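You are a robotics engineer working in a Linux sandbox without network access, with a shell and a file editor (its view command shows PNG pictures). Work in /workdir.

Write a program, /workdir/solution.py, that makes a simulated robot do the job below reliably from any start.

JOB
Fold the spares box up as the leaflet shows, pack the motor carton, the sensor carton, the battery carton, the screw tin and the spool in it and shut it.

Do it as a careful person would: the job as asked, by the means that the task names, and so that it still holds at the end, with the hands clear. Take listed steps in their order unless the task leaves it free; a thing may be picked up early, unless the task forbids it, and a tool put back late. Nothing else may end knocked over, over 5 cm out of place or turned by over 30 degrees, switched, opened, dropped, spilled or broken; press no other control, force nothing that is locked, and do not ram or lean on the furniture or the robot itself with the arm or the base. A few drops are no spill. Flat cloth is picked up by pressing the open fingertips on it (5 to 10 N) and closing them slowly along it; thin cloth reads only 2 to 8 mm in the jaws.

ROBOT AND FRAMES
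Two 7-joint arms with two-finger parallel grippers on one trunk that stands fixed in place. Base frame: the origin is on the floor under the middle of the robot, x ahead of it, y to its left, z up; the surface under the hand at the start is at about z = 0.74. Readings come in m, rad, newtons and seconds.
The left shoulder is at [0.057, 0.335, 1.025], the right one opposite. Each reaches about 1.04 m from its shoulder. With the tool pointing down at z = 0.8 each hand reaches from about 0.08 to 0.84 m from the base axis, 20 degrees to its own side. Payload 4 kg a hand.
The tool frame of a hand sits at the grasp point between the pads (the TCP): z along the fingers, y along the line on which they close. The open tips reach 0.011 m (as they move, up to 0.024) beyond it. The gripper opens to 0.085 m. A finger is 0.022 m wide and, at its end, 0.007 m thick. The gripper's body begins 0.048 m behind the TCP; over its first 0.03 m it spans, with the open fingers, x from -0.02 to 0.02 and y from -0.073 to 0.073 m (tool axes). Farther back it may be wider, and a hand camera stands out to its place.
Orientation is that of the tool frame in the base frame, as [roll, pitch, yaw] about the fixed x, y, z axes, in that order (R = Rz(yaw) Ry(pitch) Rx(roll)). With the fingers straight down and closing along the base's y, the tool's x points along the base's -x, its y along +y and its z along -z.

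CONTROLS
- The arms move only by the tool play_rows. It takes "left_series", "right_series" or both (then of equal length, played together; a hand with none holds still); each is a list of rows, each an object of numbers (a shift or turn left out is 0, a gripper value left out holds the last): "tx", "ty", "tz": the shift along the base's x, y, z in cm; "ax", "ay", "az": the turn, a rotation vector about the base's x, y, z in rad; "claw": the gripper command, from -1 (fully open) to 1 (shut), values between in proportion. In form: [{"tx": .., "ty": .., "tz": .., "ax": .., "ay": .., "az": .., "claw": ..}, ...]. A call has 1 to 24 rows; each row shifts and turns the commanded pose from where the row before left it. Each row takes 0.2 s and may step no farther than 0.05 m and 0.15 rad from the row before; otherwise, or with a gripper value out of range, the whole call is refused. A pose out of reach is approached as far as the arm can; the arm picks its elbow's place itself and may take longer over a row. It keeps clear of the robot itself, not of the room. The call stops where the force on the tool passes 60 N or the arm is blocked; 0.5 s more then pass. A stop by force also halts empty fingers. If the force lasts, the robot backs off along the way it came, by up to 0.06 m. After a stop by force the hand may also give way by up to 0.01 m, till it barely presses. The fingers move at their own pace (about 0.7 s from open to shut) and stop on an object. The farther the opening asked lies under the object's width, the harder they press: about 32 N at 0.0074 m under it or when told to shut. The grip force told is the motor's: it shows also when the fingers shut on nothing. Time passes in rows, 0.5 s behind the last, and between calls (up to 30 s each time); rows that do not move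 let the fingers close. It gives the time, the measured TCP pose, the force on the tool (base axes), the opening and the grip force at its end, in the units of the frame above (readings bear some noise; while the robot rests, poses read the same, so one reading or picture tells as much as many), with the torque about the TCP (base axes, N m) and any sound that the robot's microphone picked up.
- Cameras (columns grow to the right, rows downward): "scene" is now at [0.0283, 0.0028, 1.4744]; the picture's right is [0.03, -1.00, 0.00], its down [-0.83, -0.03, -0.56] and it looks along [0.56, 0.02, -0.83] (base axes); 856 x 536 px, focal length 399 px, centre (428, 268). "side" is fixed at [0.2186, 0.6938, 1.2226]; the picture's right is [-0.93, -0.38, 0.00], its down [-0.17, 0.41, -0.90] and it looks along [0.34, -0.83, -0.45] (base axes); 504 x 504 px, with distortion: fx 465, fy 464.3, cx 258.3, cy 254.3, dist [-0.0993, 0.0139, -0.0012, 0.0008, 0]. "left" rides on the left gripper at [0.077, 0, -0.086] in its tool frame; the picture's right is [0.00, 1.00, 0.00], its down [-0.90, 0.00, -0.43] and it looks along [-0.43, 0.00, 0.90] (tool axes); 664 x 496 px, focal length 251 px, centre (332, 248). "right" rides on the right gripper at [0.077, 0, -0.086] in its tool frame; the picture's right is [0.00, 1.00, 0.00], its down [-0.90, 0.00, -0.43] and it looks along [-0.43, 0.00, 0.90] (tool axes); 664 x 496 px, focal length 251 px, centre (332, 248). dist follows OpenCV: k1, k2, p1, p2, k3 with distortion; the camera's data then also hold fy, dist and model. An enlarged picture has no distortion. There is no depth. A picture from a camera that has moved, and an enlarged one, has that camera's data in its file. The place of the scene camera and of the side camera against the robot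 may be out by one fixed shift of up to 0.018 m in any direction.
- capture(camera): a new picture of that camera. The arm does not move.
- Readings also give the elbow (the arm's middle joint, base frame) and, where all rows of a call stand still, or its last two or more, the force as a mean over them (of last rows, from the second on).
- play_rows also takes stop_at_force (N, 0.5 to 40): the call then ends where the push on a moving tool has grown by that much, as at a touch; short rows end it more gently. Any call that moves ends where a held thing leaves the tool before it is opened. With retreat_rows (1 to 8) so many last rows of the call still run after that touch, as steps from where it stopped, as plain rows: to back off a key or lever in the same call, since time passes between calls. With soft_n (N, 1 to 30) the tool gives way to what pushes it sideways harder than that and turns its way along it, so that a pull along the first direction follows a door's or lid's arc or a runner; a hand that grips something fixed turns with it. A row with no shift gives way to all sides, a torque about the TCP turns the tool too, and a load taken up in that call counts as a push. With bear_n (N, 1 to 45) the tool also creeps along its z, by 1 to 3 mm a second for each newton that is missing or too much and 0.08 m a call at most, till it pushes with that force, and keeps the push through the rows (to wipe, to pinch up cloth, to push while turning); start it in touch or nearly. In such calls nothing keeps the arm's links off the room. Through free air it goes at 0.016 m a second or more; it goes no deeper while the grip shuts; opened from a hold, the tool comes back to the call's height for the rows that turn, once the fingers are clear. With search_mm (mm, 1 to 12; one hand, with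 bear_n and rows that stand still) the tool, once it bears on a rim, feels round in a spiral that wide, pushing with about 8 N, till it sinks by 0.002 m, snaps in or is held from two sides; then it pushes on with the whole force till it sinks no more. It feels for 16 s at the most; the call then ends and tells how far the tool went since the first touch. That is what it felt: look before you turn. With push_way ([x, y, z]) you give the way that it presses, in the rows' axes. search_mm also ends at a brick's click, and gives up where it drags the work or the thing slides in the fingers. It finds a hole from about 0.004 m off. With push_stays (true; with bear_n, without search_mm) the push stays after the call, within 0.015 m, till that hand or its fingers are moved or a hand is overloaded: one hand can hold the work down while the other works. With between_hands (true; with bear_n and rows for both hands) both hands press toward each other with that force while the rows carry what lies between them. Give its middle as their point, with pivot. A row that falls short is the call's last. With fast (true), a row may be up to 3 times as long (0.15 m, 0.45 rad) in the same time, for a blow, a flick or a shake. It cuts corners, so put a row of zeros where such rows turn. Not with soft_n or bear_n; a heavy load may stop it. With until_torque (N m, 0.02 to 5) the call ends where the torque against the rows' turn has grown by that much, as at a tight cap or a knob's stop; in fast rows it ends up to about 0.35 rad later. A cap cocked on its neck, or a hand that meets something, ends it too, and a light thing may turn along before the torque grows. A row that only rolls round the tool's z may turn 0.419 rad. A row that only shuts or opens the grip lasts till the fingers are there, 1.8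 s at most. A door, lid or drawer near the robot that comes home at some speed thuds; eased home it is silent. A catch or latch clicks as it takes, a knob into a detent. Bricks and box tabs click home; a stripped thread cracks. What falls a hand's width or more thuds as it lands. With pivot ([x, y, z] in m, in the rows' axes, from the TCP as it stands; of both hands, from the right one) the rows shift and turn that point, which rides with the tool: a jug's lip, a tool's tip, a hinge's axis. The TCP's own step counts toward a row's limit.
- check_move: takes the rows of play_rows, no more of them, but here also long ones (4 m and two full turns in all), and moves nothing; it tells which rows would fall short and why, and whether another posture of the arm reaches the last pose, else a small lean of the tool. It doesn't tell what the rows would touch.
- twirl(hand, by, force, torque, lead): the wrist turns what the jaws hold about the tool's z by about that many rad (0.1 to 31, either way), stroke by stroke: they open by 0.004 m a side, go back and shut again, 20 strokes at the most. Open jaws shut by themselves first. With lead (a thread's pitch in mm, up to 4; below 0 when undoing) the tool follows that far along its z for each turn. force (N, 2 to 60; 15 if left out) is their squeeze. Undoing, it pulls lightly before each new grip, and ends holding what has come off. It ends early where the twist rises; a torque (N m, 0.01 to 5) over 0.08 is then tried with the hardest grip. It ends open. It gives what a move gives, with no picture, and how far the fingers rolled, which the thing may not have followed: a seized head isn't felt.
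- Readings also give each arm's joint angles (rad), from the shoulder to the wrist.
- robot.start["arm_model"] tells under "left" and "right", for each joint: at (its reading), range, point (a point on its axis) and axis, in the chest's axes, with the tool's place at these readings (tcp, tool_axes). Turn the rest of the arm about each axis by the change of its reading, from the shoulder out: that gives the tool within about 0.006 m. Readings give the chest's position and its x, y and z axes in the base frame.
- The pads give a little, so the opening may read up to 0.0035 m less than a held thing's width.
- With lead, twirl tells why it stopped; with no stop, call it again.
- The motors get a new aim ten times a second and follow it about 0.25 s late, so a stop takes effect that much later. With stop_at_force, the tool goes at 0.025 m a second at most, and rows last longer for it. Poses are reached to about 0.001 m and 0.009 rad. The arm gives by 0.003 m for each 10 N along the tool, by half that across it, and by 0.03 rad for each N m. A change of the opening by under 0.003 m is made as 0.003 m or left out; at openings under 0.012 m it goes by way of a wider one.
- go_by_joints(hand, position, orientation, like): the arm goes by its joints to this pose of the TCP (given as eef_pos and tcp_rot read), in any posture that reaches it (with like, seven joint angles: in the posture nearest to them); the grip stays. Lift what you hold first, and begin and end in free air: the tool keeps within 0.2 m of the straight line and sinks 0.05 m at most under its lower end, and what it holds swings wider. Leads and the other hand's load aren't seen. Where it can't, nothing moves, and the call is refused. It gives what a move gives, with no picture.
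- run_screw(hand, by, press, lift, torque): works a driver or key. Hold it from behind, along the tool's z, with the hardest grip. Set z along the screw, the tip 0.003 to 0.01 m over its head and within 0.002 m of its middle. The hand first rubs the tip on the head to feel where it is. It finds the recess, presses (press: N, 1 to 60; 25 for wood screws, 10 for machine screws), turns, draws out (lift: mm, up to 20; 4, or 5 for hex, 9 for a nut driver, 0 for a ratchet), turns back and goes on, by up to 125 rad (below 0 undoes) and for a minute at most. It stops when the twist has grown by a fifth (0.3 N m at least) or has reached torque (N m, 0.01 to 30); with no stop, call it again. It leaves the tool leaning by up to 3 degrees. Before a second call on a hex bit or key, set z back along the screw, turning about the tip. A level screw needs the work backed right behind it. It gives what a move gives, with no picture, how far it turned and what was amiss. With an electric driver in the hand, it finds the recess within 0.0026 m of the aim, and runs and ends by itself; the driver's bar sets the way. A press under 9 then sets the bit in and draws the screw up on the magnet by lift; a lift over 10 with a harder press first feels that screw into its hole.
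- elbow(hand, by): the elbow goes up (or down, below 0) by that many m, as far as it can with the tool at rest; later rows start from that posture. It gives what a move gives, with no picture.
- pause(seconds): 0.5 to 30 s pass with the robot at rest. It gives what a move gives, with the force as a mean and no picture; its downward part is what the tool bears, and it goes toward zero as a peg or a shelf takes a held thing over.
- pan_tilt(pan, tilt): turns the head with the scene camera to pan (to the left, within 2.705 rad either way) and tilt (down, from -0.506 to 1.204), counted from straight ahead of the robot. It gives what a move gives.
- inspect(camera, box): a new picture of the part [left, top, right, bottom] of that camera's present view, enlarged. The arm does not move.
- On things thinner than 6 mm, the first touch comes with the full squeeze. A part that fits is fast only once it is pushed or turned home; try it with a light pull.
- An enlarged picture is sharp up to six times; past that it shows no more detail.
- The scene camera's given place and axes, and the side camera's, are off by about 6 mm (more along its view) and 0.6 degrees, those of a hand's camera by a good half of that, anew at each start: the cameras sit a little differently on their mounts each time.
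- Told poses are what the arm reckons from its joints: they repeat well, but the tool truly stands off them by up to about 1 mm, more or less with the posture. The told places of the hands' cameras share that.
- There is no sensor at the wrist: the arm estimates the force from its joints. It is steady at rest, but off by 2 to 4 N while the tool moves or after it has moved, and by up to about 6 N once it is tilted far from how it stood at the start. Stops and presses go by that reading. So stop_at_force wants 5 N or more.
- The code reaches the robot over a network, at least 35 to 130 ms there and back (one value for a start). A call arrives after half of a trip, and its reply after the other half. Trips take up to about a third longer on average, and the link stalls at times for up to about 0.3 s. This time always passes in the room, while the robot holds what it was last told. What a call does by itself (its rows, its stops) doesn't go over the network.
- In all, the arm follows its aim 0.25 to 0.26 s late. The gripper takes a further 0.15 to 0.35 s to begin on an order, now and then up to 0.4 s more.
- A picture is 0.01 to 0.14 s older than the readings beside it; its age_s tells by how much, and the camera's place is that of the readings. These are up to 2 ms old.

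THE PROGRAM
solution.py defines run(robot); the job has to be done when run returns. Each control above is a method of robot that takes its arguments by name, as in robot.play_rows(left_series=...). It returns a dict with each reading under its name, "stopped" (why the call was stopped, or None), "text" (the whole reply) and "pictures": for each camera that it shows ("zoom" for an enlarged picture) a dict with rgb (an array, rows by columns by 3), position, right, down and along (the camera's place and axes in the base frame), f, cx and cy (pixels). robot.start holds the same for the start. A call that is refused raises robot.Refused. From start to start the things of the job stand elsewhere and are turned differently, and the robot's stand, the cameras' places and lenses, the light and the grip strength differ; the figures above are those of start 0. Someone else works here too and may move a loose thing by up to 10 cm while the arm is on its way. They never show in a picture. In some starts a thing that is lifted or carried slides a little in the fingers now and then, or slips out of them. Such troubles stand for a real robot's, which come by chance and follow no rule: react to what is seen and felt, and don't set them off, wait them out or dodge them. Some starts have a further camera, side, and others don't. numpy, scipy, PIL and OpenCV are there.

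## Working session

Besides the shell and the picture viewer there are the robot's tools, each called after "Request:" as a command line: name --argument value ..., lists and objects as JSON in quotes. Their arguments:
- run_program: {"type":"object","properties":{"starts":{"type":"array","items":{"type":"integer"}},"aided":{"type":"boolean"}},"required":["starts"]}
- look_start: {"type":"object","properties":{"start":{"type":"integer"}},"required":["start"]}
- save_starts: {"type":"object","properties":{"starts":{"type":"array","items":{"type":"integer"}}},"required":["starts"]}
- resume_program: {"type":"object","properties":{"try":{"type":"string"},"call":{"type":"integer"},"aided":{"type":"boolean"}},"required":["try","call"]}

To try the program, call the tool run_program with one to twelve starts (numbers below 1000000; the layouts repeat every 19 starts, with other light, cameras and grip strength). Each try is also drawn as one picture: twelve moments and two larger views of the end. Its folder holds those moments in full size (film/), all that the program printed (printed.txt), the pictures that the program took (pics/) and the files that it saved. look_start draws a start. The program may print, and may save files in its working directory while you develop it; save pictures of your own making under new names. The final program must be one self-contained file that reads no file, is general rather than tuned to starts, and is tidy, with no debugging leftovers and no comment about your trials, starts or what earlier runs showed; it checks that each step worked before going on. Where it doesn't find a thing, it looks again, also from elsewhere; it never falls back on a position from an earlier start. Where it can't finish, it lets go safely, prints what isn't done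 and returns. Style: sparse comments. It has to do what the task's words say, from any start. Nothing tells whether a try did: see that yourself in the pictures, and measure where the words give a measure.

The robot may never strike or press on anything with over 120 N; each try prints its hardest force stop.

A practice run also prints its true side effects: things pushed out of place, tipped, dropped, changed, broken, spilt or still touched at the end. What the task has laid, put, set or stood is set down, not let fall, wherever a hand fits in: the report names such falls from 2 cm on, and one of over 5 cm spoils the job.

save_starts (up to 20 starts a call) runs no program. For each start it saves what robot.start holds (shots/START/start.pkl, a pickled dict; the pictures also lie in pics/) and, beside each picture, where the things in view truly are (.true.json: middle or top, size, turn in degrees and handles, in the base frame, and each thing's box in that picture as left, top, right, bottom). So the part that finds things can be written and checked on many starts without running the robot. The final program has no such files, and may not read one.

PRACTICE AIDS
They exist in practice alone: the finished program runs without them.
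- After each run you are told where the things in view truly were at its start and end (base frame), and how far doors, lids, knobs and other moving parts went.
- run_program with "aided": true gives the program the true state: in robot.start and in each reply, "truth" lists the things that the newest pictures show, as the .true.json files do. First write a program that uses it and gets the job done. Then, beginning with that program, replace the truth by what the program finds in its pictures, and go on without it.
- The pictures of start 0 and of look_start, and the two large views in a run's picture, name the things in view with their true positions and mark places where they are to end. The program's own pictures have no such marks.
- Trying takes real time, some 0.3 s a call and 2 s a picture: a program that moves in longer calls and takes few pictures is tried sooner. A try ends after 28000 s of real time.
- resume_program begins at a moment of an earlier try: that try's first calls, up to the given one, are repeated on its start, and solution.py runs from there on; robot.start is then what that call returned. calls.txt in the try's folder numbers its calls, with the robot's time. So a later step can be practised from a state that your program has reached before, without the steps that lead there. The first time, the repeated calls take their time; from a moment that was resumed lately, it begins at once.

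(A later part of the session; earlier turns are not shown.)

Request:
run_program --starts '[326,325,330,333,324,337,340,336,338,339]'

```text
start 326: the program ran to its end; ended at 543 s after 256 calls; force stops 0; side effects: none; picture: runs/075_start326/film.png
truly, at the start (base frame, m): spares box middle [0.55, 0.092, 0.741], turned -168.0 degrees; motor carton middle [0.756, 0.037, 0.75], turned 104.0 degrees; spares box inside top [0.55, 0.09, 0.743], turned -168.0 degrees; sensor carton middle [0.778, 0.203, 0.749], turned 153.0 degrees; battery carton middle [0.803, 0.263, 0.748], turned -177.0 degrees; screw tin middle [0.769, -0.21, 0.748], turned 179.0 degrees; spool middle [0.803, -0.042, 0.749], turned 91.0 degrees; spares box wall top middle [0.523, 0.217, 0.741], turned to -0.0 degrees (shut 90.0, open 0.0); spares box inner wall middle [0.517, 0.244, 0.741], turned to 0.0 degrees (shut 90.0, open 0.0); spares box front wall middle [0.528, 0.191, 0.741], turned to -0.0 degrees (shut 90.0, open 0.0); spares box right front ear middle [0.415, 0.168, 0.741], turned to -0.0 degrees (shut 90.0, open 0.0); spares box left front ear middle [0.641, 0.216, 0.741], turned to -0.0 degrees (shut 90.0, open 0.0); spares box right side middle [0.436, 0.068, 0.741], turned to 0.0 degrees (shut 90.0, open 0.0); spares box right lid wing middle [0.488, -0.125, 0.741], turned to 0.0 degrees (shut 90.0, open 0.0); spares box right back ear middle [0.458, -0.03, 0.741], turned to 0.0 degrees (shut 90.0, open 0.0); spares box left side middle [0.663, 0.116, 0.741], turned to 0.0 degrees (shut 90.0, open 0.0)
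truly, at the end (base frame, m): spares box middle [0.567, 0.137, 0.742], turned -169.0 degrees; motor carton middle [0.756, 0.037, 0.75], turned 104.0 degrees; spares box inside top [0.568, 0.135, 0.743], turned -169.0 degrees; sensor carton middle [0.778, 0.203, 0.749], turned 153.0 degrees; battery carton middle [0.803, 0.263, 0.748], turned -177.0 degrees; screw tin middle [0.769, -0.21, 0.748], turned 179.0 degrees; spool middle [0.803, -0.042, 0.749], turned 91.0 degrees; lens fluid bottle middle [0.435, -0.308, 0.781], turned -90.0 degrees; flux bottle middle [0.492, -0.308, 0.772], turned -90.0 degrees; cleaning caddy middle [0.52, -0.5, 0.754], turned -90.0 degrees; alcohol bottle middle [0.553, -0.308, 0.786], turned -90.0 degrees; spares box wall top middle [0.547, 0.24, 0.783], turned to 48.7 degrees (shut 90.0, open 0.0); spares box inner wall middle [0.551, 0.216, 0.791], turned to 67.7 degrees (shut 90.0, open 0.0); spares box right front ear middle [0.49, 0.198, 0.767], turned to 86.9 degrees (shut 90.0, open 0.0); glue remover bottle middle [0.615, -0.308, 0.777], turned -90.0 degrees; spares box front wall middle [0.549, 0.226, 0.761], turned to 52.7 degrees (shut 90.0, open 0.0)
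truly, parts that move: spares box wall top turns from 90 (shut) to 0 (open) degrees: -0 at the start, -0 to 90.3 on the way, 48.7 at the end; spares box inner wall turns from 90 (shut) to 0 (open) degrees: 0 at the start, 0 to 122.8 on the way, 67.7 at the end; spares box front wall turns from 90 (shut) to 0 (open) degrees: -0 at the start, -0.1 to 91.5 on the way, 52.7 at the end; spares box right front ear turns from 90 (shut) to 0 (open) degrees: -0 at the start, -20.1 to 149.4 on the way, 86.9 at the end; spares box left front ear turns from 90 (shut) to 0 (open) degrees: -0 at the start, -12.5 to 146.9 on the way, 85.7 at the end; spares box right side turns from 90 (shut) to 0 (open) degrees: 0 at the start, 0 to 143.3 on the way, 86 at the end; spares box right lid wing turns from 90 (shut) to 0 (open) degrees: 0 at the start, 0 to 0 on the way, 0 at the end; spares box right back ear turns from 90 (shut) to 0 (open) degrees: 0 at the start, -20 to 147.9 on the way, 86.6 at the end
lock the front wall: the tabs did not click
lock the front wall: the box is not where it was
lock the front wall: the box is not where it was
lock the front wall: the box is not where it was
lock the front wall: the box is not where it was
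not done: lock the front wall, fold the back wall, fold the flap, fold the near wing, fold the far wing, pack the motor carton, pack the sensor carton, pack the battery carton, pack the screw tin, pack the spool, check the contents, shut the lid

start 325: the program ran to its end; ended at 939 s after 454 calls; force stops 0; side effects: none; picture: runs/075_start325/film.png
truly, at the start (base frame, m): spares box middle [0.499, -0.051, 0.741], turned 156.0 degrees; motor carton middle [0.72, 0.259, 0.75], turned -94.0 degrees; spares box inside top [0.498, -0.052, 0.743], turned 156.0 degrees; sensor carton middle [0.73, 0.048, 0.749], turned -54.0 degrees; battery carton middle [0.678, -0.126, 0.748], turned 63.0 degrees; screw tin middle [0.734, -0.036, 0.748], turned 5.0 degrees; spool middle [0.775, -0.115, 0.749], turned 84.0 degrees; spares box left lid wing middle [0.514, -0.276, 0.741], turned to 0.0 degrees (shut 90.0, open 0.0); spares box left back ear middle [0.564, -0.189, 0.741], turned to 0.0 degrees (shut 90.0, open 0.0); spares box lid middle [0.419, -0.23, 0.741], turned to -0.0 degrees (shut 90.0, open 0.0); spares box back wall middle [0.458, -0.143, 0.741], turned to -0.0 degrees (shut 90.0, open 0.0); alcohol bottle middle [0.503, -0.408, 0.786], turned -90.0 degrees; spares box lid flap middle [0.383, -0.313, 0.741], turned to 0.0 degrees (shut 90.0, open 0.0); spares box left side middle [0.604, -0.097, 0.741], turned to 0.0 degrees (shut 90.0, open 0.0); glue remover bottle middle [0.565, -0.408, 0.777], turned -90.0 degrees; flux bottle middle [0.442, -0.408, 0.772], turned -90.0 degrees
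truly, at the end (base frame, m): spares box middle [0.509, 0.027, 0.741], turned -180.0 degrees; motor carton middle [0.471, 0.053, 0.753], turned -180.0 degrees; spares box inside top [0.509, 0.025, 0.743], turned -180.0 degrees; sensor carton middle [0.559, -0.001, 0.752], turned -180.0 degrees; battery carton middle [0.554, 0.049, 0.751], turned 180.0 degrees; screw tin middle [0.454, -0.002, 0.751], turned 6.0 degrees; spool middle [0.504, -0.007, 0.752], turned 82.0 degrees; lens fluid bottle middle [0.385, -0.408, 0.781], turned -90.0 degrees; flux bottle middle [0.442, -0.408, 0.772], turned -90.0 degrees; alcohol bottle middle [0.503, -0.408, 0.786], turned -90.0 degrees; glue remover bottle middle [0.565, -0.408, 0.777], turned -90.0 degrees; contact cleaner bottle middle [0.625, -0.408, 0.79], turned -90.0 degrees; cleaning caddy middle [0.47, -0.6, 0.754], turned -90.0 degrees; main controller module middle [0.625, 0.497, 0.746], turned -90.0 degrees; motor driver module middle [0.687, 0.51, 0.75], turned -90.0 degrees; spares box wall top middle [0.509, 0.101, 0.79], turned to 90.1 degrees (shut 90.0, open 0.0)
truly, parts that move: spares box left lid wing turns from 90 (shut) to 0 (open) degrees: 0 at the start, 0 to 168.6 on the way, 100.7 at the end; spares box left back ear turns from 90 (shut) to 0 (open) degrees: 0 at the start, -11.3 to 145.8 on the way, 89.4 at the end; spares box lid turns from 90 (shut) to 0 (open) degrees: -0 at the start, -0.7 to 92 on the way, 92 at the end; spares box back wall turns from 90 (shut) to 0 (open) degrees: -0 at the start, -0.1 to 90.5 on the way, 87.4 at the end; spares box lid flap turns from 90 (shut) to 0 (open) degrees: 0 at the start, 0 to 105.6 on the way, 87.5 at the end; spares box left side turns from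 90 (shut) to 0 (open) degrees: 0 at the start, 0 to 139.9 on the way, 89.7 at the end; spares box right side turns from 90 (shut) to 0 (open) degrees: 0 at the start, 0 to 143.4 on the way, 89.7 at the end; spares box right front ear turns from 90 (shut) to 0 (open) degrees: -0 at the start, -20.4 to 148.8 on the way, 89.6 at the end

start 330: the program ran to its end; ended at 1000 s after 475 calls; force stops 0; side effects: none; picture: runs/075_start330/film.png
truly, at the start (base frame, m): spares box middle [0.45, 0.057, 0.741], turned -6.0 degrees; motor carton middle [0.677, 0.179, 0.75], turned -5.0 degrees; spares box inside top [0.45, 0.059, 0.743], turned -6.0 degrees; sensor carton middle [0.756, 0.062, 0.749], turned -44.0 degrees; battery carton middle [0.755, 0.192, 0.748], turned -159.0 degrees; screw tin middle [0.678, -0.095, 0.748], turned 50.0 degrees; spool middle [0.602, -0.22, 0.749], turned -152.0 degrees; spares box lid middle [0.469, 0.253, 0.741], turned to -0.0 degrees (shut 90.0, open 0.0); spares box back wall middle [0.46, 0.158, 0.741], turned to -0.0 degrees (shut 90.0, open 0.0); spares box right lid wing middle [0.575, 0.245, 0.741], turned to 0.0 degrees (shut 90.0, open 0.0); spares box right back ear middle [0.575, 0.146, 0.741], turned to 0.0 degrees (shut 90.0, open 0.0); spares box lid flap middle [0.479, 0.343, 0.741], turned to -0.0 degrees (shut 90.0, open 0.0); spares box left lid wing middle [0.365, 0.266, 0.741], turned to 0.0 degrees (shut 90.0, open 0.0); spares box left back ear middle [0.345, 0.169, 0.741], turned to 0.0 degrees (shut 90.0, open 0.0); spares box right side middle [0.565, 0.046, 0.741], turned to -0.0 degrees (shut 90.0, open 0.0); spares box inner wall middle [0.434, -0.097, 0.741], turned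 to 0.0 degrees (shut 90.0, open 0.0)
truly, at the end (base frame, m): spares box middle [0.501, -0.002, 0.741], turned 0.0 degrees; motor carton middle [0.465, -0.028, 0.753], turned -1.0 degrees; spares box inside top [0.501, 0.0, 0.743], turned 0.0 degrees; sensor carton middle [0.552, 0.027, 0.752], turned 0.0 degrees; battery carton middle [0.545, -0.024, 0.751], turned -179.0 degrees; screw tin middle [0.444, 0.026, 0.751], turned 54.0 degrees; spool middle [0.493, 0.031, 0.752], turned -123.0 degrees; lens fluid bottle middle [0.385, -0.408, 0.781], turned -90.0 degrees; flux bottle middle [0.442, -0.408, 0.772], turned -90.0 degrees; alcohol bottle middle [0.503, -0.408, 0.786], turned -90.0 degrees; glue remover bottle middle [0.565, -0.408, 0.777], turned -90.0 degrees; contact cleaner bottle middle [0.625, -0.408, 0.79], turned -90.0 degrees; cleaning caddy middle [0.47, -0.6, 0.754], turned -90.0 degrees; main controller module middle [0.625, 0.497, 0.746], turned -90.0 degrees; motor driver module middle [0.687, 0.51, 0.75], turned -90.0 degrees; blue cloth middle [0.658, -0.599, 0.75], its own corners [[0.596, -0.461, 0.741], [0.596, -0.747, 0.741], [0.739, -0.738, 0.741], [0.71, -0.447, 0.743]], 45% lying open
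truly, parts that move: spares box lid turns from 90 (shut) to 0 (open) degrees: -0 at the start, -0.7 to 92.2 on the way, 92.2 at the end; spares box back wall turns from 90 (shut) to 0 (open) degrees: -0 at the start, -0.1 to 90.5 on the way, 87.4 at the end; spares box right lid wing turns from 90 (shut) to 0 (open) degrees: 0 at the start, 0 to 170.5 on the way, 101.9 at the end; spares box right back ear turns from 90 (shut) to 0 (open) degrees: 0 at the start, -11.9 to 146.4 on the way, 89.4 at the end; spares box lid flap turns from 90 (shut) to 0 (open) degrees: -0 at the start, -0 to 106.6 on the way, 87.4 at the end; spares box left lid wing turns from 90 (shut) to 0 (open) degrees: 0 at the start, 0 to 167.6 on the way, 100.3 at the end; spares box left back ear turns from 90 (shut) to 0 (open) degrees: 0 at the start, -20.3 to 148.9 on the way, 89.4 at the end; spares box right side turns from 90 (shut) to 0 (open) degrees: -0 at the start, -0 to 140.2 on the way, 89.5 at the end

start 333: the program ran to its end; ended at 951 s after 451 calls; force stops 0; side effects: none; picture: runs/075_start333/film.png
truly, at the start (base frame, m): spares box middle [0.506, 0.062, 0.741], turned 152.0 degrees; motor carton middle [0.758, 0.182, 0.75], turned -111.0 degrees; spares box inside top [0.505, 0.06, 0.743], turned 152.0 degrees; sensor carton middle [0.671, 0.229, 0.749], turned 1.0 degrees; battery carton middle [0.744, 0.071, 0.748], turned -54.0 degrees; screw tin middle [0.664, -0.081, 0.748], turned 34.0 degrees; spool middle [0.738, -0.157, 0.749], turned -86.0 degrees; spares box left lid wing middle [0.506, -0.164, 0.741], turned to 0.0 degrees (shut 90.0, open 0.0); spares box right front ear middle [0.451, 0.206, 0.741], turned to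 -0.0 degrees (shut 90.0, open 0.0); spares box inner wall middle [0.578, 0.199, 0.741], turned to -0.0 degrees (shut 90.0, open 0.0); spares box wall top middle [0.565, 0.175, 0.741], turned to -0.0 degrees (shut 90.0, open 0.0); alcohol bottle middle [0.503, -0.358, 0.786], turned -90.0 degrees; spares box front wall middle [0.553, 0.151, 0.741], turned to -0.0 degrees (shut 90.0, open 0.0); spares box left back ear middle [0.561, -0.081, 0.741], turned to 0.0 degrees (shut 90.0, open 0.0); spares box lid middle [0.414, -0.112, 0.741], turned to -0.0 degrees (shut 90.0, open 0.0); glue remover bottle middle [0.565, -0.358, 0.777], turned -90.0 degrees
truly, at the end (base frame, m): spares box middle [0.498, 0.058, 0.741], turned 180.0 degrees; motor carton middle [0.462, 0.084, 0.753], turned 180.0 degrees; spares box inside top [0.498, 0.056, 0.743], turned 180.0 degrees; sensor carton middle [0.547, 0.028, 0.752], turned -1.0 degrees; battery carton middle [0.541, 0.081, 0.751], turned 180.0 degrees; screw tin middle [0.44, 0.031, 0.751], turned 63.0 degrees; spool middle [0.491, 0.025, 0.752], turned -86.0 degrees; lens fluid bottle middle [0.385, -0.358, 0.781], turned -90.0 degrees; flux bottle middle [0.442, -0.358, 0.772], turned -90.0 degrees; alcohol bottle middle [0.503, -0.358, 0.786], turned -90.0 degrees; glue remover bottle middle [0.565, -0.358, 0.777], turned -90.0 degrees; cleaning caddy middle [0.47, -0.55, 0.754], turned -90.0 degrees; contact cleaner bottle middle [0.625, -0.358, 0.79], turned -90.0 degrees; main controller module middle [0.625, 0.547, 0.746], turned -90.0 degrees; spares box wall top middle [0.498, 0.131, 0.79], turned to 88.2 degrees (shut 90.0, open 0.0); spares box right front ear middle [0.436, 0.131, 0.766], turned to 89.6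 degrees (shut 90.0, open 0.0)
truly, parts that move: spares box left lid wing turns from 90 (shut) to 0 (open) degrees: 0 at the start, 0 to 166.7 on the way, 99.6 at the end; spares box right front ear turns from 90 (shut) to 0 (open) degrees: -0 at the start, -17.9 to 149.5 on the way, 89.6 at the end; spares box inner wall turns from 90 (shut) to 0 (open) degrees: -0 at the start, -0 to 128.2 on the way, 90.9 at the end; spares box wall top turns from 90 (shut) to 0 (open) degrees: -0 at the start, -0 to 92.3 on the way, 88.2 at the end; spares box front wall turns from 90 (shut) to 0 (open) degrees: -0 at the start, -0.1 to 92 on the way, 89.4 at the end; spares box left back ear turns from 90 (shut) to 0 (open) degrees: 0 at the start, -10.2 to 148.8 on the way, 89.4 at the end; spares box lid turns from 90 (shut) to 0 (open) degrees: -0 at the start, -0.6 to 92.6 on the way, 92.6 at the end; spares box lid flap turns from 90 (shut) to 0 (open) degrees: 0 at the start, 0 to 108.6 on the way, 87 at the end

start 324: the program ran to its end; ended at 959 s after 492 calls; force stops 0; side effects: none; picture: runs/075_start324/film.png
truly, at the start (base frame, m): spares box middle [0.382, -0.108, 0.741], turned -1.0 degrees; motor carton middle [0.587, 0.038, 0.75], turned 0.0 degrees; spares box inside top [0.382, -0.106, 0.743], turned -1.0 degrees; sensor carton middle [0.613, 0.122, 0.749], turned -84.0 degrees; battery carton middle [0.629, -0.086, 0.748], turned -96.0 degrees; screw tin middle [0.678, 0.04, 0.748], turned 67.0 degrees; spool middle [0.582, -0.202, 0.749], turned -131.0 degrees; spares box right lid wing middle [0.489, 0.09, 0.741], turned to 0.0 degrees (shut 90.0, open 0.0); spares box lid flap middle [0.385, 0.179, 0.741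], turned to 0.0 degrees (shut 90.0, open 0.0); contact cleaner bottle middle [0.525, -0.408, 0.79], turned -90.0 degrees; glue remover bottle middle [0.465, -0.408, 0.777], turned -90.0 degrees; alcohol bottle middle [0.403, -0.408, 0.786], turned -90.0 degrees; spares box right front ear middle [0.496, -0.212, 0.741], turned to -0.0 degrees (shut 90.0, open 0.0); spares box inner wall middle [0.38, -0.263, 0.741], turned to 0.0 degrees (shut 90.0, open 0.0); spares box lid middle [0.384, 0.088, 0.741], turned to 0.0 degrees (shut 90.0, open 0.0); spares box wall top middle [0.38, -0.236, 0.741], turned to -0.0 degrees (shut 90.0, open 0.0)
truly, at the end (base frame, m): spares box middle [0.433, -0.031, 0.741], turned 0.0 degrees; motor carton middle [0.398, -0.057, 0.753], turned 1.0 degrees; spares box inside top [0.433, -0.029, 0.743], turned 0.0 degrees; sensor carton middle [0.484, -0.001, 0.752], turned 180.0 degrees; battery carton middle [0.476, -0.055, 0.751], turned 0.0 degrees; screw tin middle [0.377, -0.004, 0.751], turned 68.0 degrees; spool middle [0.425, 0.002, 0.752], turned -130.0 degrees; alcohol bottle middle [0.403, -0.408, 0.786], turned -90.0 degrees; glue remover bottle middle [0.465, -0.408, 0.777], turned -90.0 degrees; flux bottle middle [0.342, -0.408, 0.772], turned -90.0 degrees; contact cleaner bottle middle [0.525, -0.408, 0.79], turned -90.0 degrees; lens fluid bottle middle [0.285, -0.408, 0.781], turned -90.0 degrees; main controller module middle [0.525, 0.497, 0.746], turned -90.0 degrees; cleaning caddy middle [0.37, -0.6, 0.754], turned -90.0 degrees; motor driver module middle [0.587, 0.51, 0.75], turned -90.0 degrees; blue cloth middle [0.559, -0.599, 0.75], its own corners [[0.497, -0.461, 0.741], [0.496, -0.747, 0.741], [0.639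, -0.738, 0.741], [0.61, -0.447, 0.743]], 45% lying open
truly, parts that move: spares box right lid wing turns from 90 (shut) to 0 (open) degrees: 0 at the start, 0 to 167.7 on the way, 100.2 at the end; spares box lid flap turns from 90 (shut) to 0 (open) degrees: 0 at the start, 0 to 107.3 on the way, 86.9 at the end; spares box right front ear turns from 90 (shut) to 0 (open) degrees: -0 at the start, -12.4 to 146 on the way, 89.6 at the end; spares box inner wall turns from 90 (shut) to 0 (open) degrees: 0 at the start, 0 to 124.4 on the way, 91.1 at the end; spares box lid turns from 90 (shut) to 0 (open) degrees: 0 at the start, -0.6 to 92.7 on the way, 92.7 at the end; spares box wall top turns from 90 (shut) to 0 (open) degrees: -0 at the start, -0 to 92.6 on the way, 88 at the end; spares box left lid wing turns from 90 (shut) to 0 (open) degrees: 0 at the start, 0 to 167.2 on the way, 100 at the end; spares box left back ear turns from 90 (shut) to 0 (open) degrees: 0 at the start, -22 to 147 on the way, 89.4 at the end
pack the motor carton: the motor carton is not in the fingers

start 337: the program ran to its end; ended at 1124 s after 520 calls; force stops 0; side effects: none; picture: runs/075_start337/film.png
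truly, at the start (base frame, m): spares box middle [0.399, 0.109, 0.741], turned 9.0 degrees; motor carton middle [0.583, 0.183, 0.75], turned -57.0 degrees; spares box inside top [0.398, 0.111, 0.743], turned 9.0 degrees; sensor carton middle [0.559, 0.276, 0.749], turned -115.0 degrees; battery carton middle [0.599, 0.045, 0.748], turned 126.0 degrees; screw tin middle [0.666, 0.215, 0.748], turned 113.0 degrees; spool middle [0.619, -0.041, 0.749], turned 130.0 degrees; spares box right lid wing middle [0.472, 0.322, 0.741], turned to 0.0 degrees (shut 90.0, open 0.0); spares box right back ear middle [0.497, 0.226, 0.741], turned to 0.0 degrees (shut 90.0, open 0.0); spares box inner wall middle [0.423, -0.044, 0.741], turned to 0.0 degrees (shut 90.0, open 0.0); spares box wall top middle [0.418, -0.018, 0.741], turned to -0.0 degrees (shut 90.0, open 0.0); spares box front wall middle [0.414, 0.009, 0.741], turned to -0.0 degrees (shut 90.0, open 0.0); spares box right front ear middle [0.529, 0.026, 0.741], turned to -0.0 degrees (shut 90.0, open 0.0); spares box lid middle [0.368, 0.303, 0.741], turned to 0.0 degrees (shut 90.0, open 0.0); spares box lid flap middle [0.354, 0.393, 0.741], turned to 0.0 degrees (shut 90.0, open 0.0); spares box back wall middle [0.383, 0.209, 0.741], turned to 0.0 degrees (shut 90.0, open 0.0)
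truly, at the end (base frame, m): spares box middle [0.429, 0.088, 0.741], turned 1.0 degrees; motor carton middle [0.392, 0.06, 0.753], turned -180.0 degrees; spares box inside top [0.429, 0.089, 0.743], turned 1.0 degrees; sensor carton middle [0.479, 0.117, 0.752], turned 180.0 degrees; battery carton middle [0.472, 0.065, 0.751], turned -179.0 degrees; screw tin middle [0.371, 0.115, 0.751], turned 114.0 degrees; spool middle [0.423, 0.121, 0.752], turned 129.0 degrees; cleaning caddy middle [0.37, -0.45, 0.754], turned -90.0 degrees; alcohol bottle middle [0.403, -0.258, 0.786], turned -90.0 degrees; glue remover bottle middle [0.465, -0.258, 0.777], turned -90.0 degrees; flux bottle middle [0.342, -0.258, 0.772], turned -90.0 degrees; contact cleaner bottle middle [0.525, -0.258, 0.79], turned -90.0 degrees; blue cloth middle [0.558, -0.449, 0.75], its own corners [[0.496, -0.311, 0.741], [0.496, -0.597, 0.741], [0.639, -0.588, 0.741], [0.61, -0.297, 0.743]], 45% lying open; lens fluid bottle middle [0.285, -0.258, 0.781], turned -90.0 degrees; spares box back wall middle [0.428, 0.165, 0.766], turned to 87.3 degrees (shut 90.0, open 0.0); spares box left back ear middle [0.363, 0.161, 0.766], turned to 89.4 degrees (shut 90.0, open 0.0)
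truly, parts that move: spares box right lid wing turns from 90 (shut) to 0 (open) degrees: 0 at the start, 0 to 167.3 on the way, 100.1 at the end; spares box right back ear turns from 90 (shut) to 0 (open) degrees: 0 at the start, -11.8 to 146.3 on the way, 89.4 at the end; spares box inner wall turns from 90 (shut) to 0 (open) degrees: 0 at the start, 0 to 123.5 on the way, 91.8 at the end; spares box wall top turns from 90 (shut) to 0 (open) degrees: -0 at the start, -0 to 92.2 on the way, 87.4 at the end; spares box front wall turns from 90 (shut) to 0 (open) degrees: -0 at the start, -0.1 to 91.6 on the way, 89.4 at the end; spares box right front ear turns from 90 (shut) to 0 (open) degrees: -0 at the start, -11.8 to 146.7 on the way, 89.6 at the end; spares box lid turns from 90 (shut) to 0 (open) degrees: 0 at the start, -0.7 to 91.7 on the way, 91.7 at the end; spares box lid flap turns from 90 (shut) to 0 (open) degrees: 0 at the start, 0 to 107.5 on the way, 87.7 at the end
fold the near side wall: the side+ rests at 65 degrees
fold the near side wall: the side+ rests at 65 degrees

start 340: the program ran to its end; ended at 905 s after 443 calls; force stops 0; side effects: none; picture: runs/075_start340/film.png
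truly, at the start (base frame, m): spares box middle [0.434, 0.066, 0.741], turned 12.0 degrees; motor carton middle [0.732, 0.218, 0.75], turned 19.0 degrees; spares box inside top [0.434, 0.067, 0.743], turned 12.0 degrees; sensor carton middle [0.721, 0.001, 0.749], turned -81.0 degrees; battery carton middle [0.612, -0.096, 0.748], turned -11.0 degrees; screw tin middle [0.645, 0.076, 0.748], turned -140.0 degrees; spool middle [0.622, -0.183, 0.749], turned 86.0 degrees; spares box right lid wing middle [0.497, 0.282, 0.741], turned to 0.0 degrees (shut 90.0, open 0.0); spares box right back ear middle [0.527, 0.187, 0.741], turned to 0.0 degrees (shut 90.0, open 0.0); spares box lid middle [0.395, 0.258, 0.741], turned to 0.0 degrees (shut 90.0, open 0.0); spares box back wall middle [0.414, 0.164, 0.741], turned to 0.0 degrees (shut 90.0, open 0.0); spares box lid flap middle [0.377, 0.347, 0.741], turned to -0.0 degrees (shut 90.0, open 0.0); spares box right side middle [0.548, 0.089, 0.741], turned to 0.0 degrees (shut 90.0, open 0.0); alcohol bottle middle [0.453, -0.358, 0.786], turned -90.0 degrees; contact cleaner bottle middle [0.575, -0.358, 0.79], turned -90.0 degrees; spares box left lid wing middle [0.291, 0.24, 0.741], turned to 0.0 degrees (shut 90.0, open 0.0)
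truly, at the end (base frame, m): spares box middle [0.446, 0.015, 0.741], turned 0.0 degrees; motor carton middle [0.411, -0.012, 0.753], turned 1.0 degrees; spares box inside top [0.446, 0.017, 0.743], turned 0.0 degrees; sensor carton middle [0.494, 0.043, 0.752], turned 0.0 degrees; battery carton middle [0.488, -0.008, 0.751], turned 1.0 degrees; screw tin middle [0.39, 0.043, 0.751], turned -141.0 degrees; spool middle [0.443, 0.05, 0.752], turned 85.0 degrees; alcohol bottle middle [0.453, -0.358, 0.786], turned -90.0 degrees; flux bottle middle [0.392, -0.358, 0.772], turned -90.0 degrees; lens fluid bottle middle [0.335, -0.358, 0.781], turned -90.0 degrees; glue remover bottle middle [0.515, -0.358, 0.777], turned -90.0 degrees; cleaning caddy middle [0.42, -0.55, 0.754], turned -90.0 degrees; contact cleaner bottle middle [0.575, -0.358, 0.79], turned -90.0 degrees; main controller module middle [0.575, 0.547, 0.746], turned -90.0 degrees; blue cloth middle [0.609, -0.549, 0.75], its own corners [[0.547, -0.411, 0.741], [0.546, -0.697, 0.741], [0.689, -0.688, 0.741], [0.66, -0.397, 0.743]], 45% lying open; motor driver module middle [0.637, 0.56, 0.75], turned -90.0 degrees
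truly, parts that move: spares box right lid wing turns from 90 (shut) to 0 (open) degrees: 0 at the start, 0 to 167.5 on the way, 100.1 at the end; spares box right back ear turns from 90 (shut) to 0 (open) degrees: 0 at the start, -13 to 145.2 on the way, 89.4 at the end; spares box lid turns from 90 (shut) to 0 (open) degrees: 0 at the start, -0.7 to 92.2 on the way, 92.1 at the end; spares box back wall turns from 90 (shut) to 0 (open) degrees: 0 at the start, -0.1 to 90.5 on the way, 87.4 at the end; spares box lid flap turns from 90 (shut) to 0 (open) degrees: -0 at the start, -0 to 106.1 on the way, 87.4 at the end; spares box right side turns from 90 (shut) to 0 (open) degrees: 0 at the start, 0 to 140.7 on the way, 89.6 at the end; spares box left lid wing turns from 90 (shut) to 0 (open) degrees: 0 at the start, 0 to 167.5 on the way, 100.2 at the end; spares box left back ear turns from 90 (shut) to 0 (open) degrees: 0 at the start, -21.6 to 148 on the way, 89.4 at the end
make room: the battery carton is not in the fingers

start 336: the program ran to its end; ended at 1050 s after 508 calls; force stops 0; side effects: none; picture: runs/075_start336/film.png
truly, at the start (base frame, m): spares box middle [0.404, -0.073, 0.741], turned -157.0 degrees; motor carton middle [0.694, 0.019, 0.75], turned -76.0 degrees; spares box inside top [0.405, -0.075, 0.743], turned -157.0 degrees; sensor carton middle [0.618, 0.074, 0.749], turned -79.0 degrees; battery carton middle [0.6, -0.003, 0.748], turned -96.0 degrees; screw tin middle [0.681, -0.063, 0.748], turned 169.0 degrees; spool middle [0.692, -0.206, 0.749], turned 87.0 degrees; spares box lid middle [0.481, -0.254, 0.741], turned to 0.0 degrees (shut 90.0, open 0.0); spares box lid flap middle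 [0.516, -0.338, 0.741], turned to 0.0 degrees (shut 90.0, open 0.0); spares box back wall middle [0.443, -0.166, 0.741], turned to -0.0 degrees (shut 90.0, open 0.0); spares box right lid wing middle [0.385, -0.298, 0.741], turned to 0.0 degrees (shut 90.0, open 0.0); spares box left lid wing middle [0.579, -0.216, 0.741], turned to 0.0 degrees (shut 90.0, open 0.0); contact cleaner bottle middle [0.525, -0.458, 0.79], turned -90.0 degrees; spares box right back ear middle [0.337, -0.21, 0.741], turned to 0.0 degrees (shut 90.0, open 0.0); spares box left back ear middle [0.55, -0.121, 0.741], turned to 0.0 degrees (shut 90.0, open 0.0); glue remover bottle middle [0.465, -0.458, 0.777], turned -90.0 degrees
truly, at the end (base frame, m): spares box middle [0.432, 0.076, 0.741], turned -177.0 degrees; motor carton middle [0.394, 0.101, 0.753], turned -176.0 degrees; spares box inside top [0.432, 0.075, 0.743], turned -177.0 degrees; sensor carton middle [0.486, 0.051, 0.752], turned -176.0 degrees; battery carton middle [0.474, 0.103, 0.751], turned -176.0 degrees; screw tin middle [0.376, 0.045, 0.751], turned 172.0 degrees; spool middle [0.428, 0.043, 0.752], turned 90.0 degrees; alcohol bottle middle [0.403, -0.458, 0.786], turned -90.0 degrees; glue remover bottle middle [0.465, -0.458, 0.777], turned -90.0 degrees; flux bottle middle [0.342, -0.458, 0.772], turned -90.0 degrees; contact cleaner bottle middle [0.525, -0.458, 0.79], turned -90.0 degrees; lens fluid bottle middle [0.285, -0.458, 0.781], turned -90.0 degrees; main controller module middle [0.525, 0.447, 0.746], turned -90.0 degrees; motor driver module middle [0.587, 0.46, 0.75], turned -90.0 degrees; cleaning caddy middle [0.37, -0.65, 0.754], turned -90.0 degrees; spares box wall top middle [0.428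, 0.15, 0.79], turned to 87.8 degrees (shut 90.0, open 0.0)
truly, parts that move: spares box lid turns from 90 (shut) to 0 (open) degrees: 0 at the start, -0.6 to 92.7 on the way, 92.7 at the end; spares box lid flap turns from 90 (shut) to 0 (open) degrees: 0 at the start, 0 to 105.9 on the way, 86.9 at the end; spares box back wall turns from 90 (shut) to 0 (open) degrees: -0 at the start, -0.1 to 90.5 on the way, 87.4 at the end; spares box right lid wing turns from 90 (shut) to 0 (open) degrees: 0 at the start, 0 to 167.5 on the way, 99.8 at the end; spares box left lid wing turns from 90 (shut) to 0 (open) degrees: 0 at the start, 0 to 166.7 on the way, 99.9 at the end; spares box right back ear turns from 90 (shut) to 0 (open) degrees: 0 at the start, -22.7 to 149.2 on the way, 89.4 at the end; spares box left back ear turns from 90 (shut) to 0 (open) degrees: 0 at the start, -13.4 to 146.5 on the way, 89.4 at the end; spares box front wall turns from 90 (shut) to 0 (open) degrees: -0 at the start, -0 to 91.1 on the way, 89.4 at the end
shut the lid: the lid did not stay shut
shut the lid: the lid did not stay shut

start 338: the program ran to its end; ended at 989 s after 478 calls; force stops 0; side effects: none; picture: runs/075_start338/film.png
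truly, at the start (base frame, m): spares box middle [0.414, 0.096, 0.741], turned 158.0 degrees; motor carton middle [0.72, 0.207, 0.75], turned -4.0 degrees; spares box inside top [0.414, 0.095, 0.743], turned 158.0 degrees; sensor carton middle [0.681, 0.091, 0.749], turned -45.0 degrees; battery carton middle [0.574, -0.029, 0.748], turned -112.0 degrees; screw tin middle [0.588, -0.141, 0.748], turned -18.0 degrees; spool middle [0.69, -0.157, 0.749], turned -24.0 degrees; contact cleaner bottle middle [0.575, -0.358, 0.79], turned -90.0 degrees; spares box left lid wing middle [0.437, -0.128, 0.741], turned to 0.0 degrees (shut 90.0, open 0.0); glue remover bottle middle [0.515, -0.358, 0.777], turned -90.0 degrees; alcohol bottle middle [0.453, -0.358, 0.786], turned -90.0 degrees; spares box inner wall middle [0.473, 0.24, 0.741], turned to 0.0 degrees (shut 90.0, open 0.0); spares box wall top middle [0.463, 0.215, 0.741], turned to 0.0 degrees (shut 90.0, open 0.0); spares box front wall middle [0.452, 0.19, 0.741], turned to -0.0 degrees (shut 90.0, open 0.0); spares box left back ear middle [0.484, -0.04, 0.741], turned to 0.0 degrees (shut 90.0, open 0.0); flux bottle middle [0.392, -0.358, 0.772], turned -90.0 degrees
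truly, at the end (base frame, m): spares box middle [0.444, 0.057, 0.741], turned -179.0 degrees; motor carton middle [0.407, 0.081, 0.753], turned 0.0 degrees; spares box inside top [0.444, 0.055, 0.743], turned -179.0 degrees; sensor carton middle [0.495, 0.027, 0.752], turned -179.0 degrees; battery carton middle [0.487, 0.081, 0.751], turned -179.0 degrees; screw tin middle [0.386, 0.03, 0.751], turned -14.0 degrees; spool middle [0.436, 0.025, 0.752], turned -24.0 degrees; alcohol bottle middle [0.453, -0.358, 0.786], turned -90.0 degrees; flux bottle middle [0.392, -0.358, 0.772], turned -90.0 degrees; lens fluid bottle middle [0.335, -0.358, 0.781], turned -90.0 degrees; glue remover bottle middle [0.515, -0.358, 0.777], turned -90.0 degrees; cleaning caddy middle [0.42, -0.55, 0.754], turned -90.0 degrees; contact cleaner bottle middle [0.575, -0.358, 0.79], turned -90.0 degrees; main controller module middle [0.575, 0.547, 0.746], turned -90.0 degrees; blue cloth middle [0.608, -0.549, 0.75], its own corners [[0.546, -0.411, 0.741], [0.546, -0.697, 0.741], [0.689, -0.688, 0.741], [0.66, -0.397, 0.743]], 45% lying open; spares box wall top middle [0.443, 0.131, 0.789], turned to 90.7 degrees (shut 90.0, open 0.0)
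truly, parts that move: spares box left lid wing turns from 90 (shut) to 0 (open) degrees: 0 at the start, 0 to 164.1 on the way, 98 at the end; spares box inner wall turns from 90 (shut) to 0 (open) degrees: 0 at the start, 0 to 123.7 on the way, 88.4 at the end; spares box wall top turns from 90 (shut) to 0 (open) degrees: 0 at the start, 0 to 95 on the way, 90.7 at the end; spares box front wall turns from 90 (shut) to 0 (open) degrees: -0 at the start, -0.1 to 91.2 on the way, 89.4 at the end; spares box left back ear turns from 90 (shut) to 0 (open) degrees: 0 at the start, -13.3 to 148.4 on the way, 89.4 at the end; spares box right front ear turns from 90 (shut) to 0 (open) degrees: -0 at the start, -21.8 to 148.8 on the way, 89.6 at the end; spares box right side turns from 90 (shut) to 0 (open) degrees: -0 at the start, -0 to 143.9 on the way, 89.7 at the end; spares box right back ear turns from 90 (shut) to 0 (open) degrees: 0 at the start, -21.7 to 148.3 on the way, 89.4 at the end

start 339: the program ran to its end; ended at 963 s after 458 calls; force stops 0; side effects: none; picture: runs/075_start339/film.png
truly, at the start (base frame, m): spares box middle [0.372, -0.038, 0.741], turned -168.0 degrees; motor carton middle [0.607, 0.109, 0.75], turned 59.0 degrees; spares box inside top [0.372, -0.04, 0.743], turned -168.0 degrees; sensor carton middle [0.537, 0.199, 0.749], turned -84.0 degrees; battery carton middle [0.602, 0.015, 0.748], turned -16.0 degrees; screw tin middle [0.656, -0.287, 0.748], turned 70.0 degrees; spool middle [0.611, -0.13, 0.749], turned 148.0 degrees; spares box left lid wing middle [0.517, -0.21, 0.741], turned to 0.0 degrees (shut 90.0, open 0.0); contact cleaner bottle middle [0.525, -0.408, 0.79], turned -90.0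 degrees; glue remover bottle middle [0.465, -0.408, 0.777], turned -90.0 degrees; spares box lid flap middle [0.433, -0.319, 0.741], turned to 0.0 degrees (shut 90.0, open 0.0); spares box lid middle [0.414, -0.23, 0.741], turned to 0.0 degrees (shut 90.0, open 0.0); spares box left back ear middle [0.506, -0.111, 0.741], turned to 0.0 degrees (shut 90.0, open 0.0); alcohol bottle middle [0.403, -0.408, 0.786], turned -90.0 degrees; spares box back wall middle [0.394, -0.137, 0.741], turned to -0.0 degrees (shut 90.0, open 0.0); spares box right lid wing middle [0.312, -0.255, 0.741], turned to 0.0 degrees (shut 90.0, open 0.0)
truly, at the end (base frame, m): spares box middle [0.434, 0.014, 0.741], turned -176.0 degrees; motor carton middle [0.395, 0.038, 0.753], turned 4.0 degrees; spares box inside top [0.434, 0.013, 0.743], turned -176.0 degrees; sensor carton middle [0.486, -0.011, 0.752], turned -176.0 degrees; battery carton middle [0.474, 0.042, 0.751], turned 4.0 degrees; screw tin middle [0.378, -0.017, 0.751], turned 74.0 degrees; spool middle [0.432, -0.018, 0.752], turned -146.0 degrees; alcohol bottle middle [0.403, -0.408, 0.786], turned -90.0 degrees; glue remover bottle middle [0.465, -0.408, 0.777], turned -90.0 degrees; flux bottle middle [0.342, -0.408, 0.772], turned -90.0 degrees; contact cleaner bottle middle [0.525, -0.408, 0.79], turned -90.0 degrees; lens fluid bottle middle [0.285, -0.408, 0.781], turned -90.0 degrees; main controller module middle [0.525, 0.497, 0.746], turned -90.0 degrees; cleaning caddy middle [0.37, -0.6, 0.754], turned -90.0 degrees; motor driver module middle [0.587, 0.51, 0.75], turned -90.0 degrees; blue cloth middle [0.558, -0.599, 0.75], its own corners [[0.496, -0.461, 0.741], [0.496, -0.747, 0.741], [0.639, -0.738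, 0.741], [0.61, -0.447, 0.743]], 45% lying open
truly, parts that move: spares box left lid wing turns from 90 (shut) to 0 (open) degrees: 0 at the start, 0 to 166.4 on the way, 99.2 at the end; spares box lid flap turns from 90 (shut) to 0 (open) degrees: 0 at the start, 0 to 105.7 on the way, 86.7 at the end; spares box lid turns from 90 (shut) to 0 (open) degrees: 0 at the start, -0.7 to 92.9 on the way, 92.9 at the end; spares box left back ear turns from 90 (shut) to 0 (open) degrees: 0 at the start, -13.9 to 148.4 on the way, 89.4 at the end; spares box back wall turns from 90 (shut) to 0 (open) degrees: -0 at the start, -0.1 to 90.5 on the way, 87.4 at the end; spares box right lid wing turns from 90 (shut) to 0 (open) degrees: 0 at the start, 0 to 168 on the way, 100.5 at the end; spares box front wall turns from 90 (shut) to 0 (open) degrees: -0 at the start, -0.1 to 91.1 on the way, 89.4 at the end; spares box wall top turns from 90 (shut) to 0 (open) degrees: -0 at the start, -0 to 93.2 on the way, 88.8 at the end
```

```bash
cd /workdir && cmp solution.py dev/final_v3.py && echo same && wc -l solution.py && ls runs | tail -15 && ls runs/075_start326 && cat runs/075_start326/printed.txt | tail -30
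```

```text
same
1452 solution.py
070_start31
071_start31
072_start31
073_start31
074_start31
075_start324
075_start325
075_start326
075_start330
075_start333
075_start336
075_start337
075_start338
075_start339
075_start340
calls.txt
film
film.png
pics
printed.txt
solution.py
lock the front wall: the tabs did not click
lock the front wall: the box is not where it was
lock the front wall: the box is not where it was
lock the front wall: the box is not where it was
lock the front wall: the box is not where it was
not done: lock the front wall, fold the back wall, fold the flap, fold the near wing, fold the far wing, pack the motor carton, pack the sensor carton, pack the battery carton, pack the screw tin, pack the spool, check the contents, shut the lid
```

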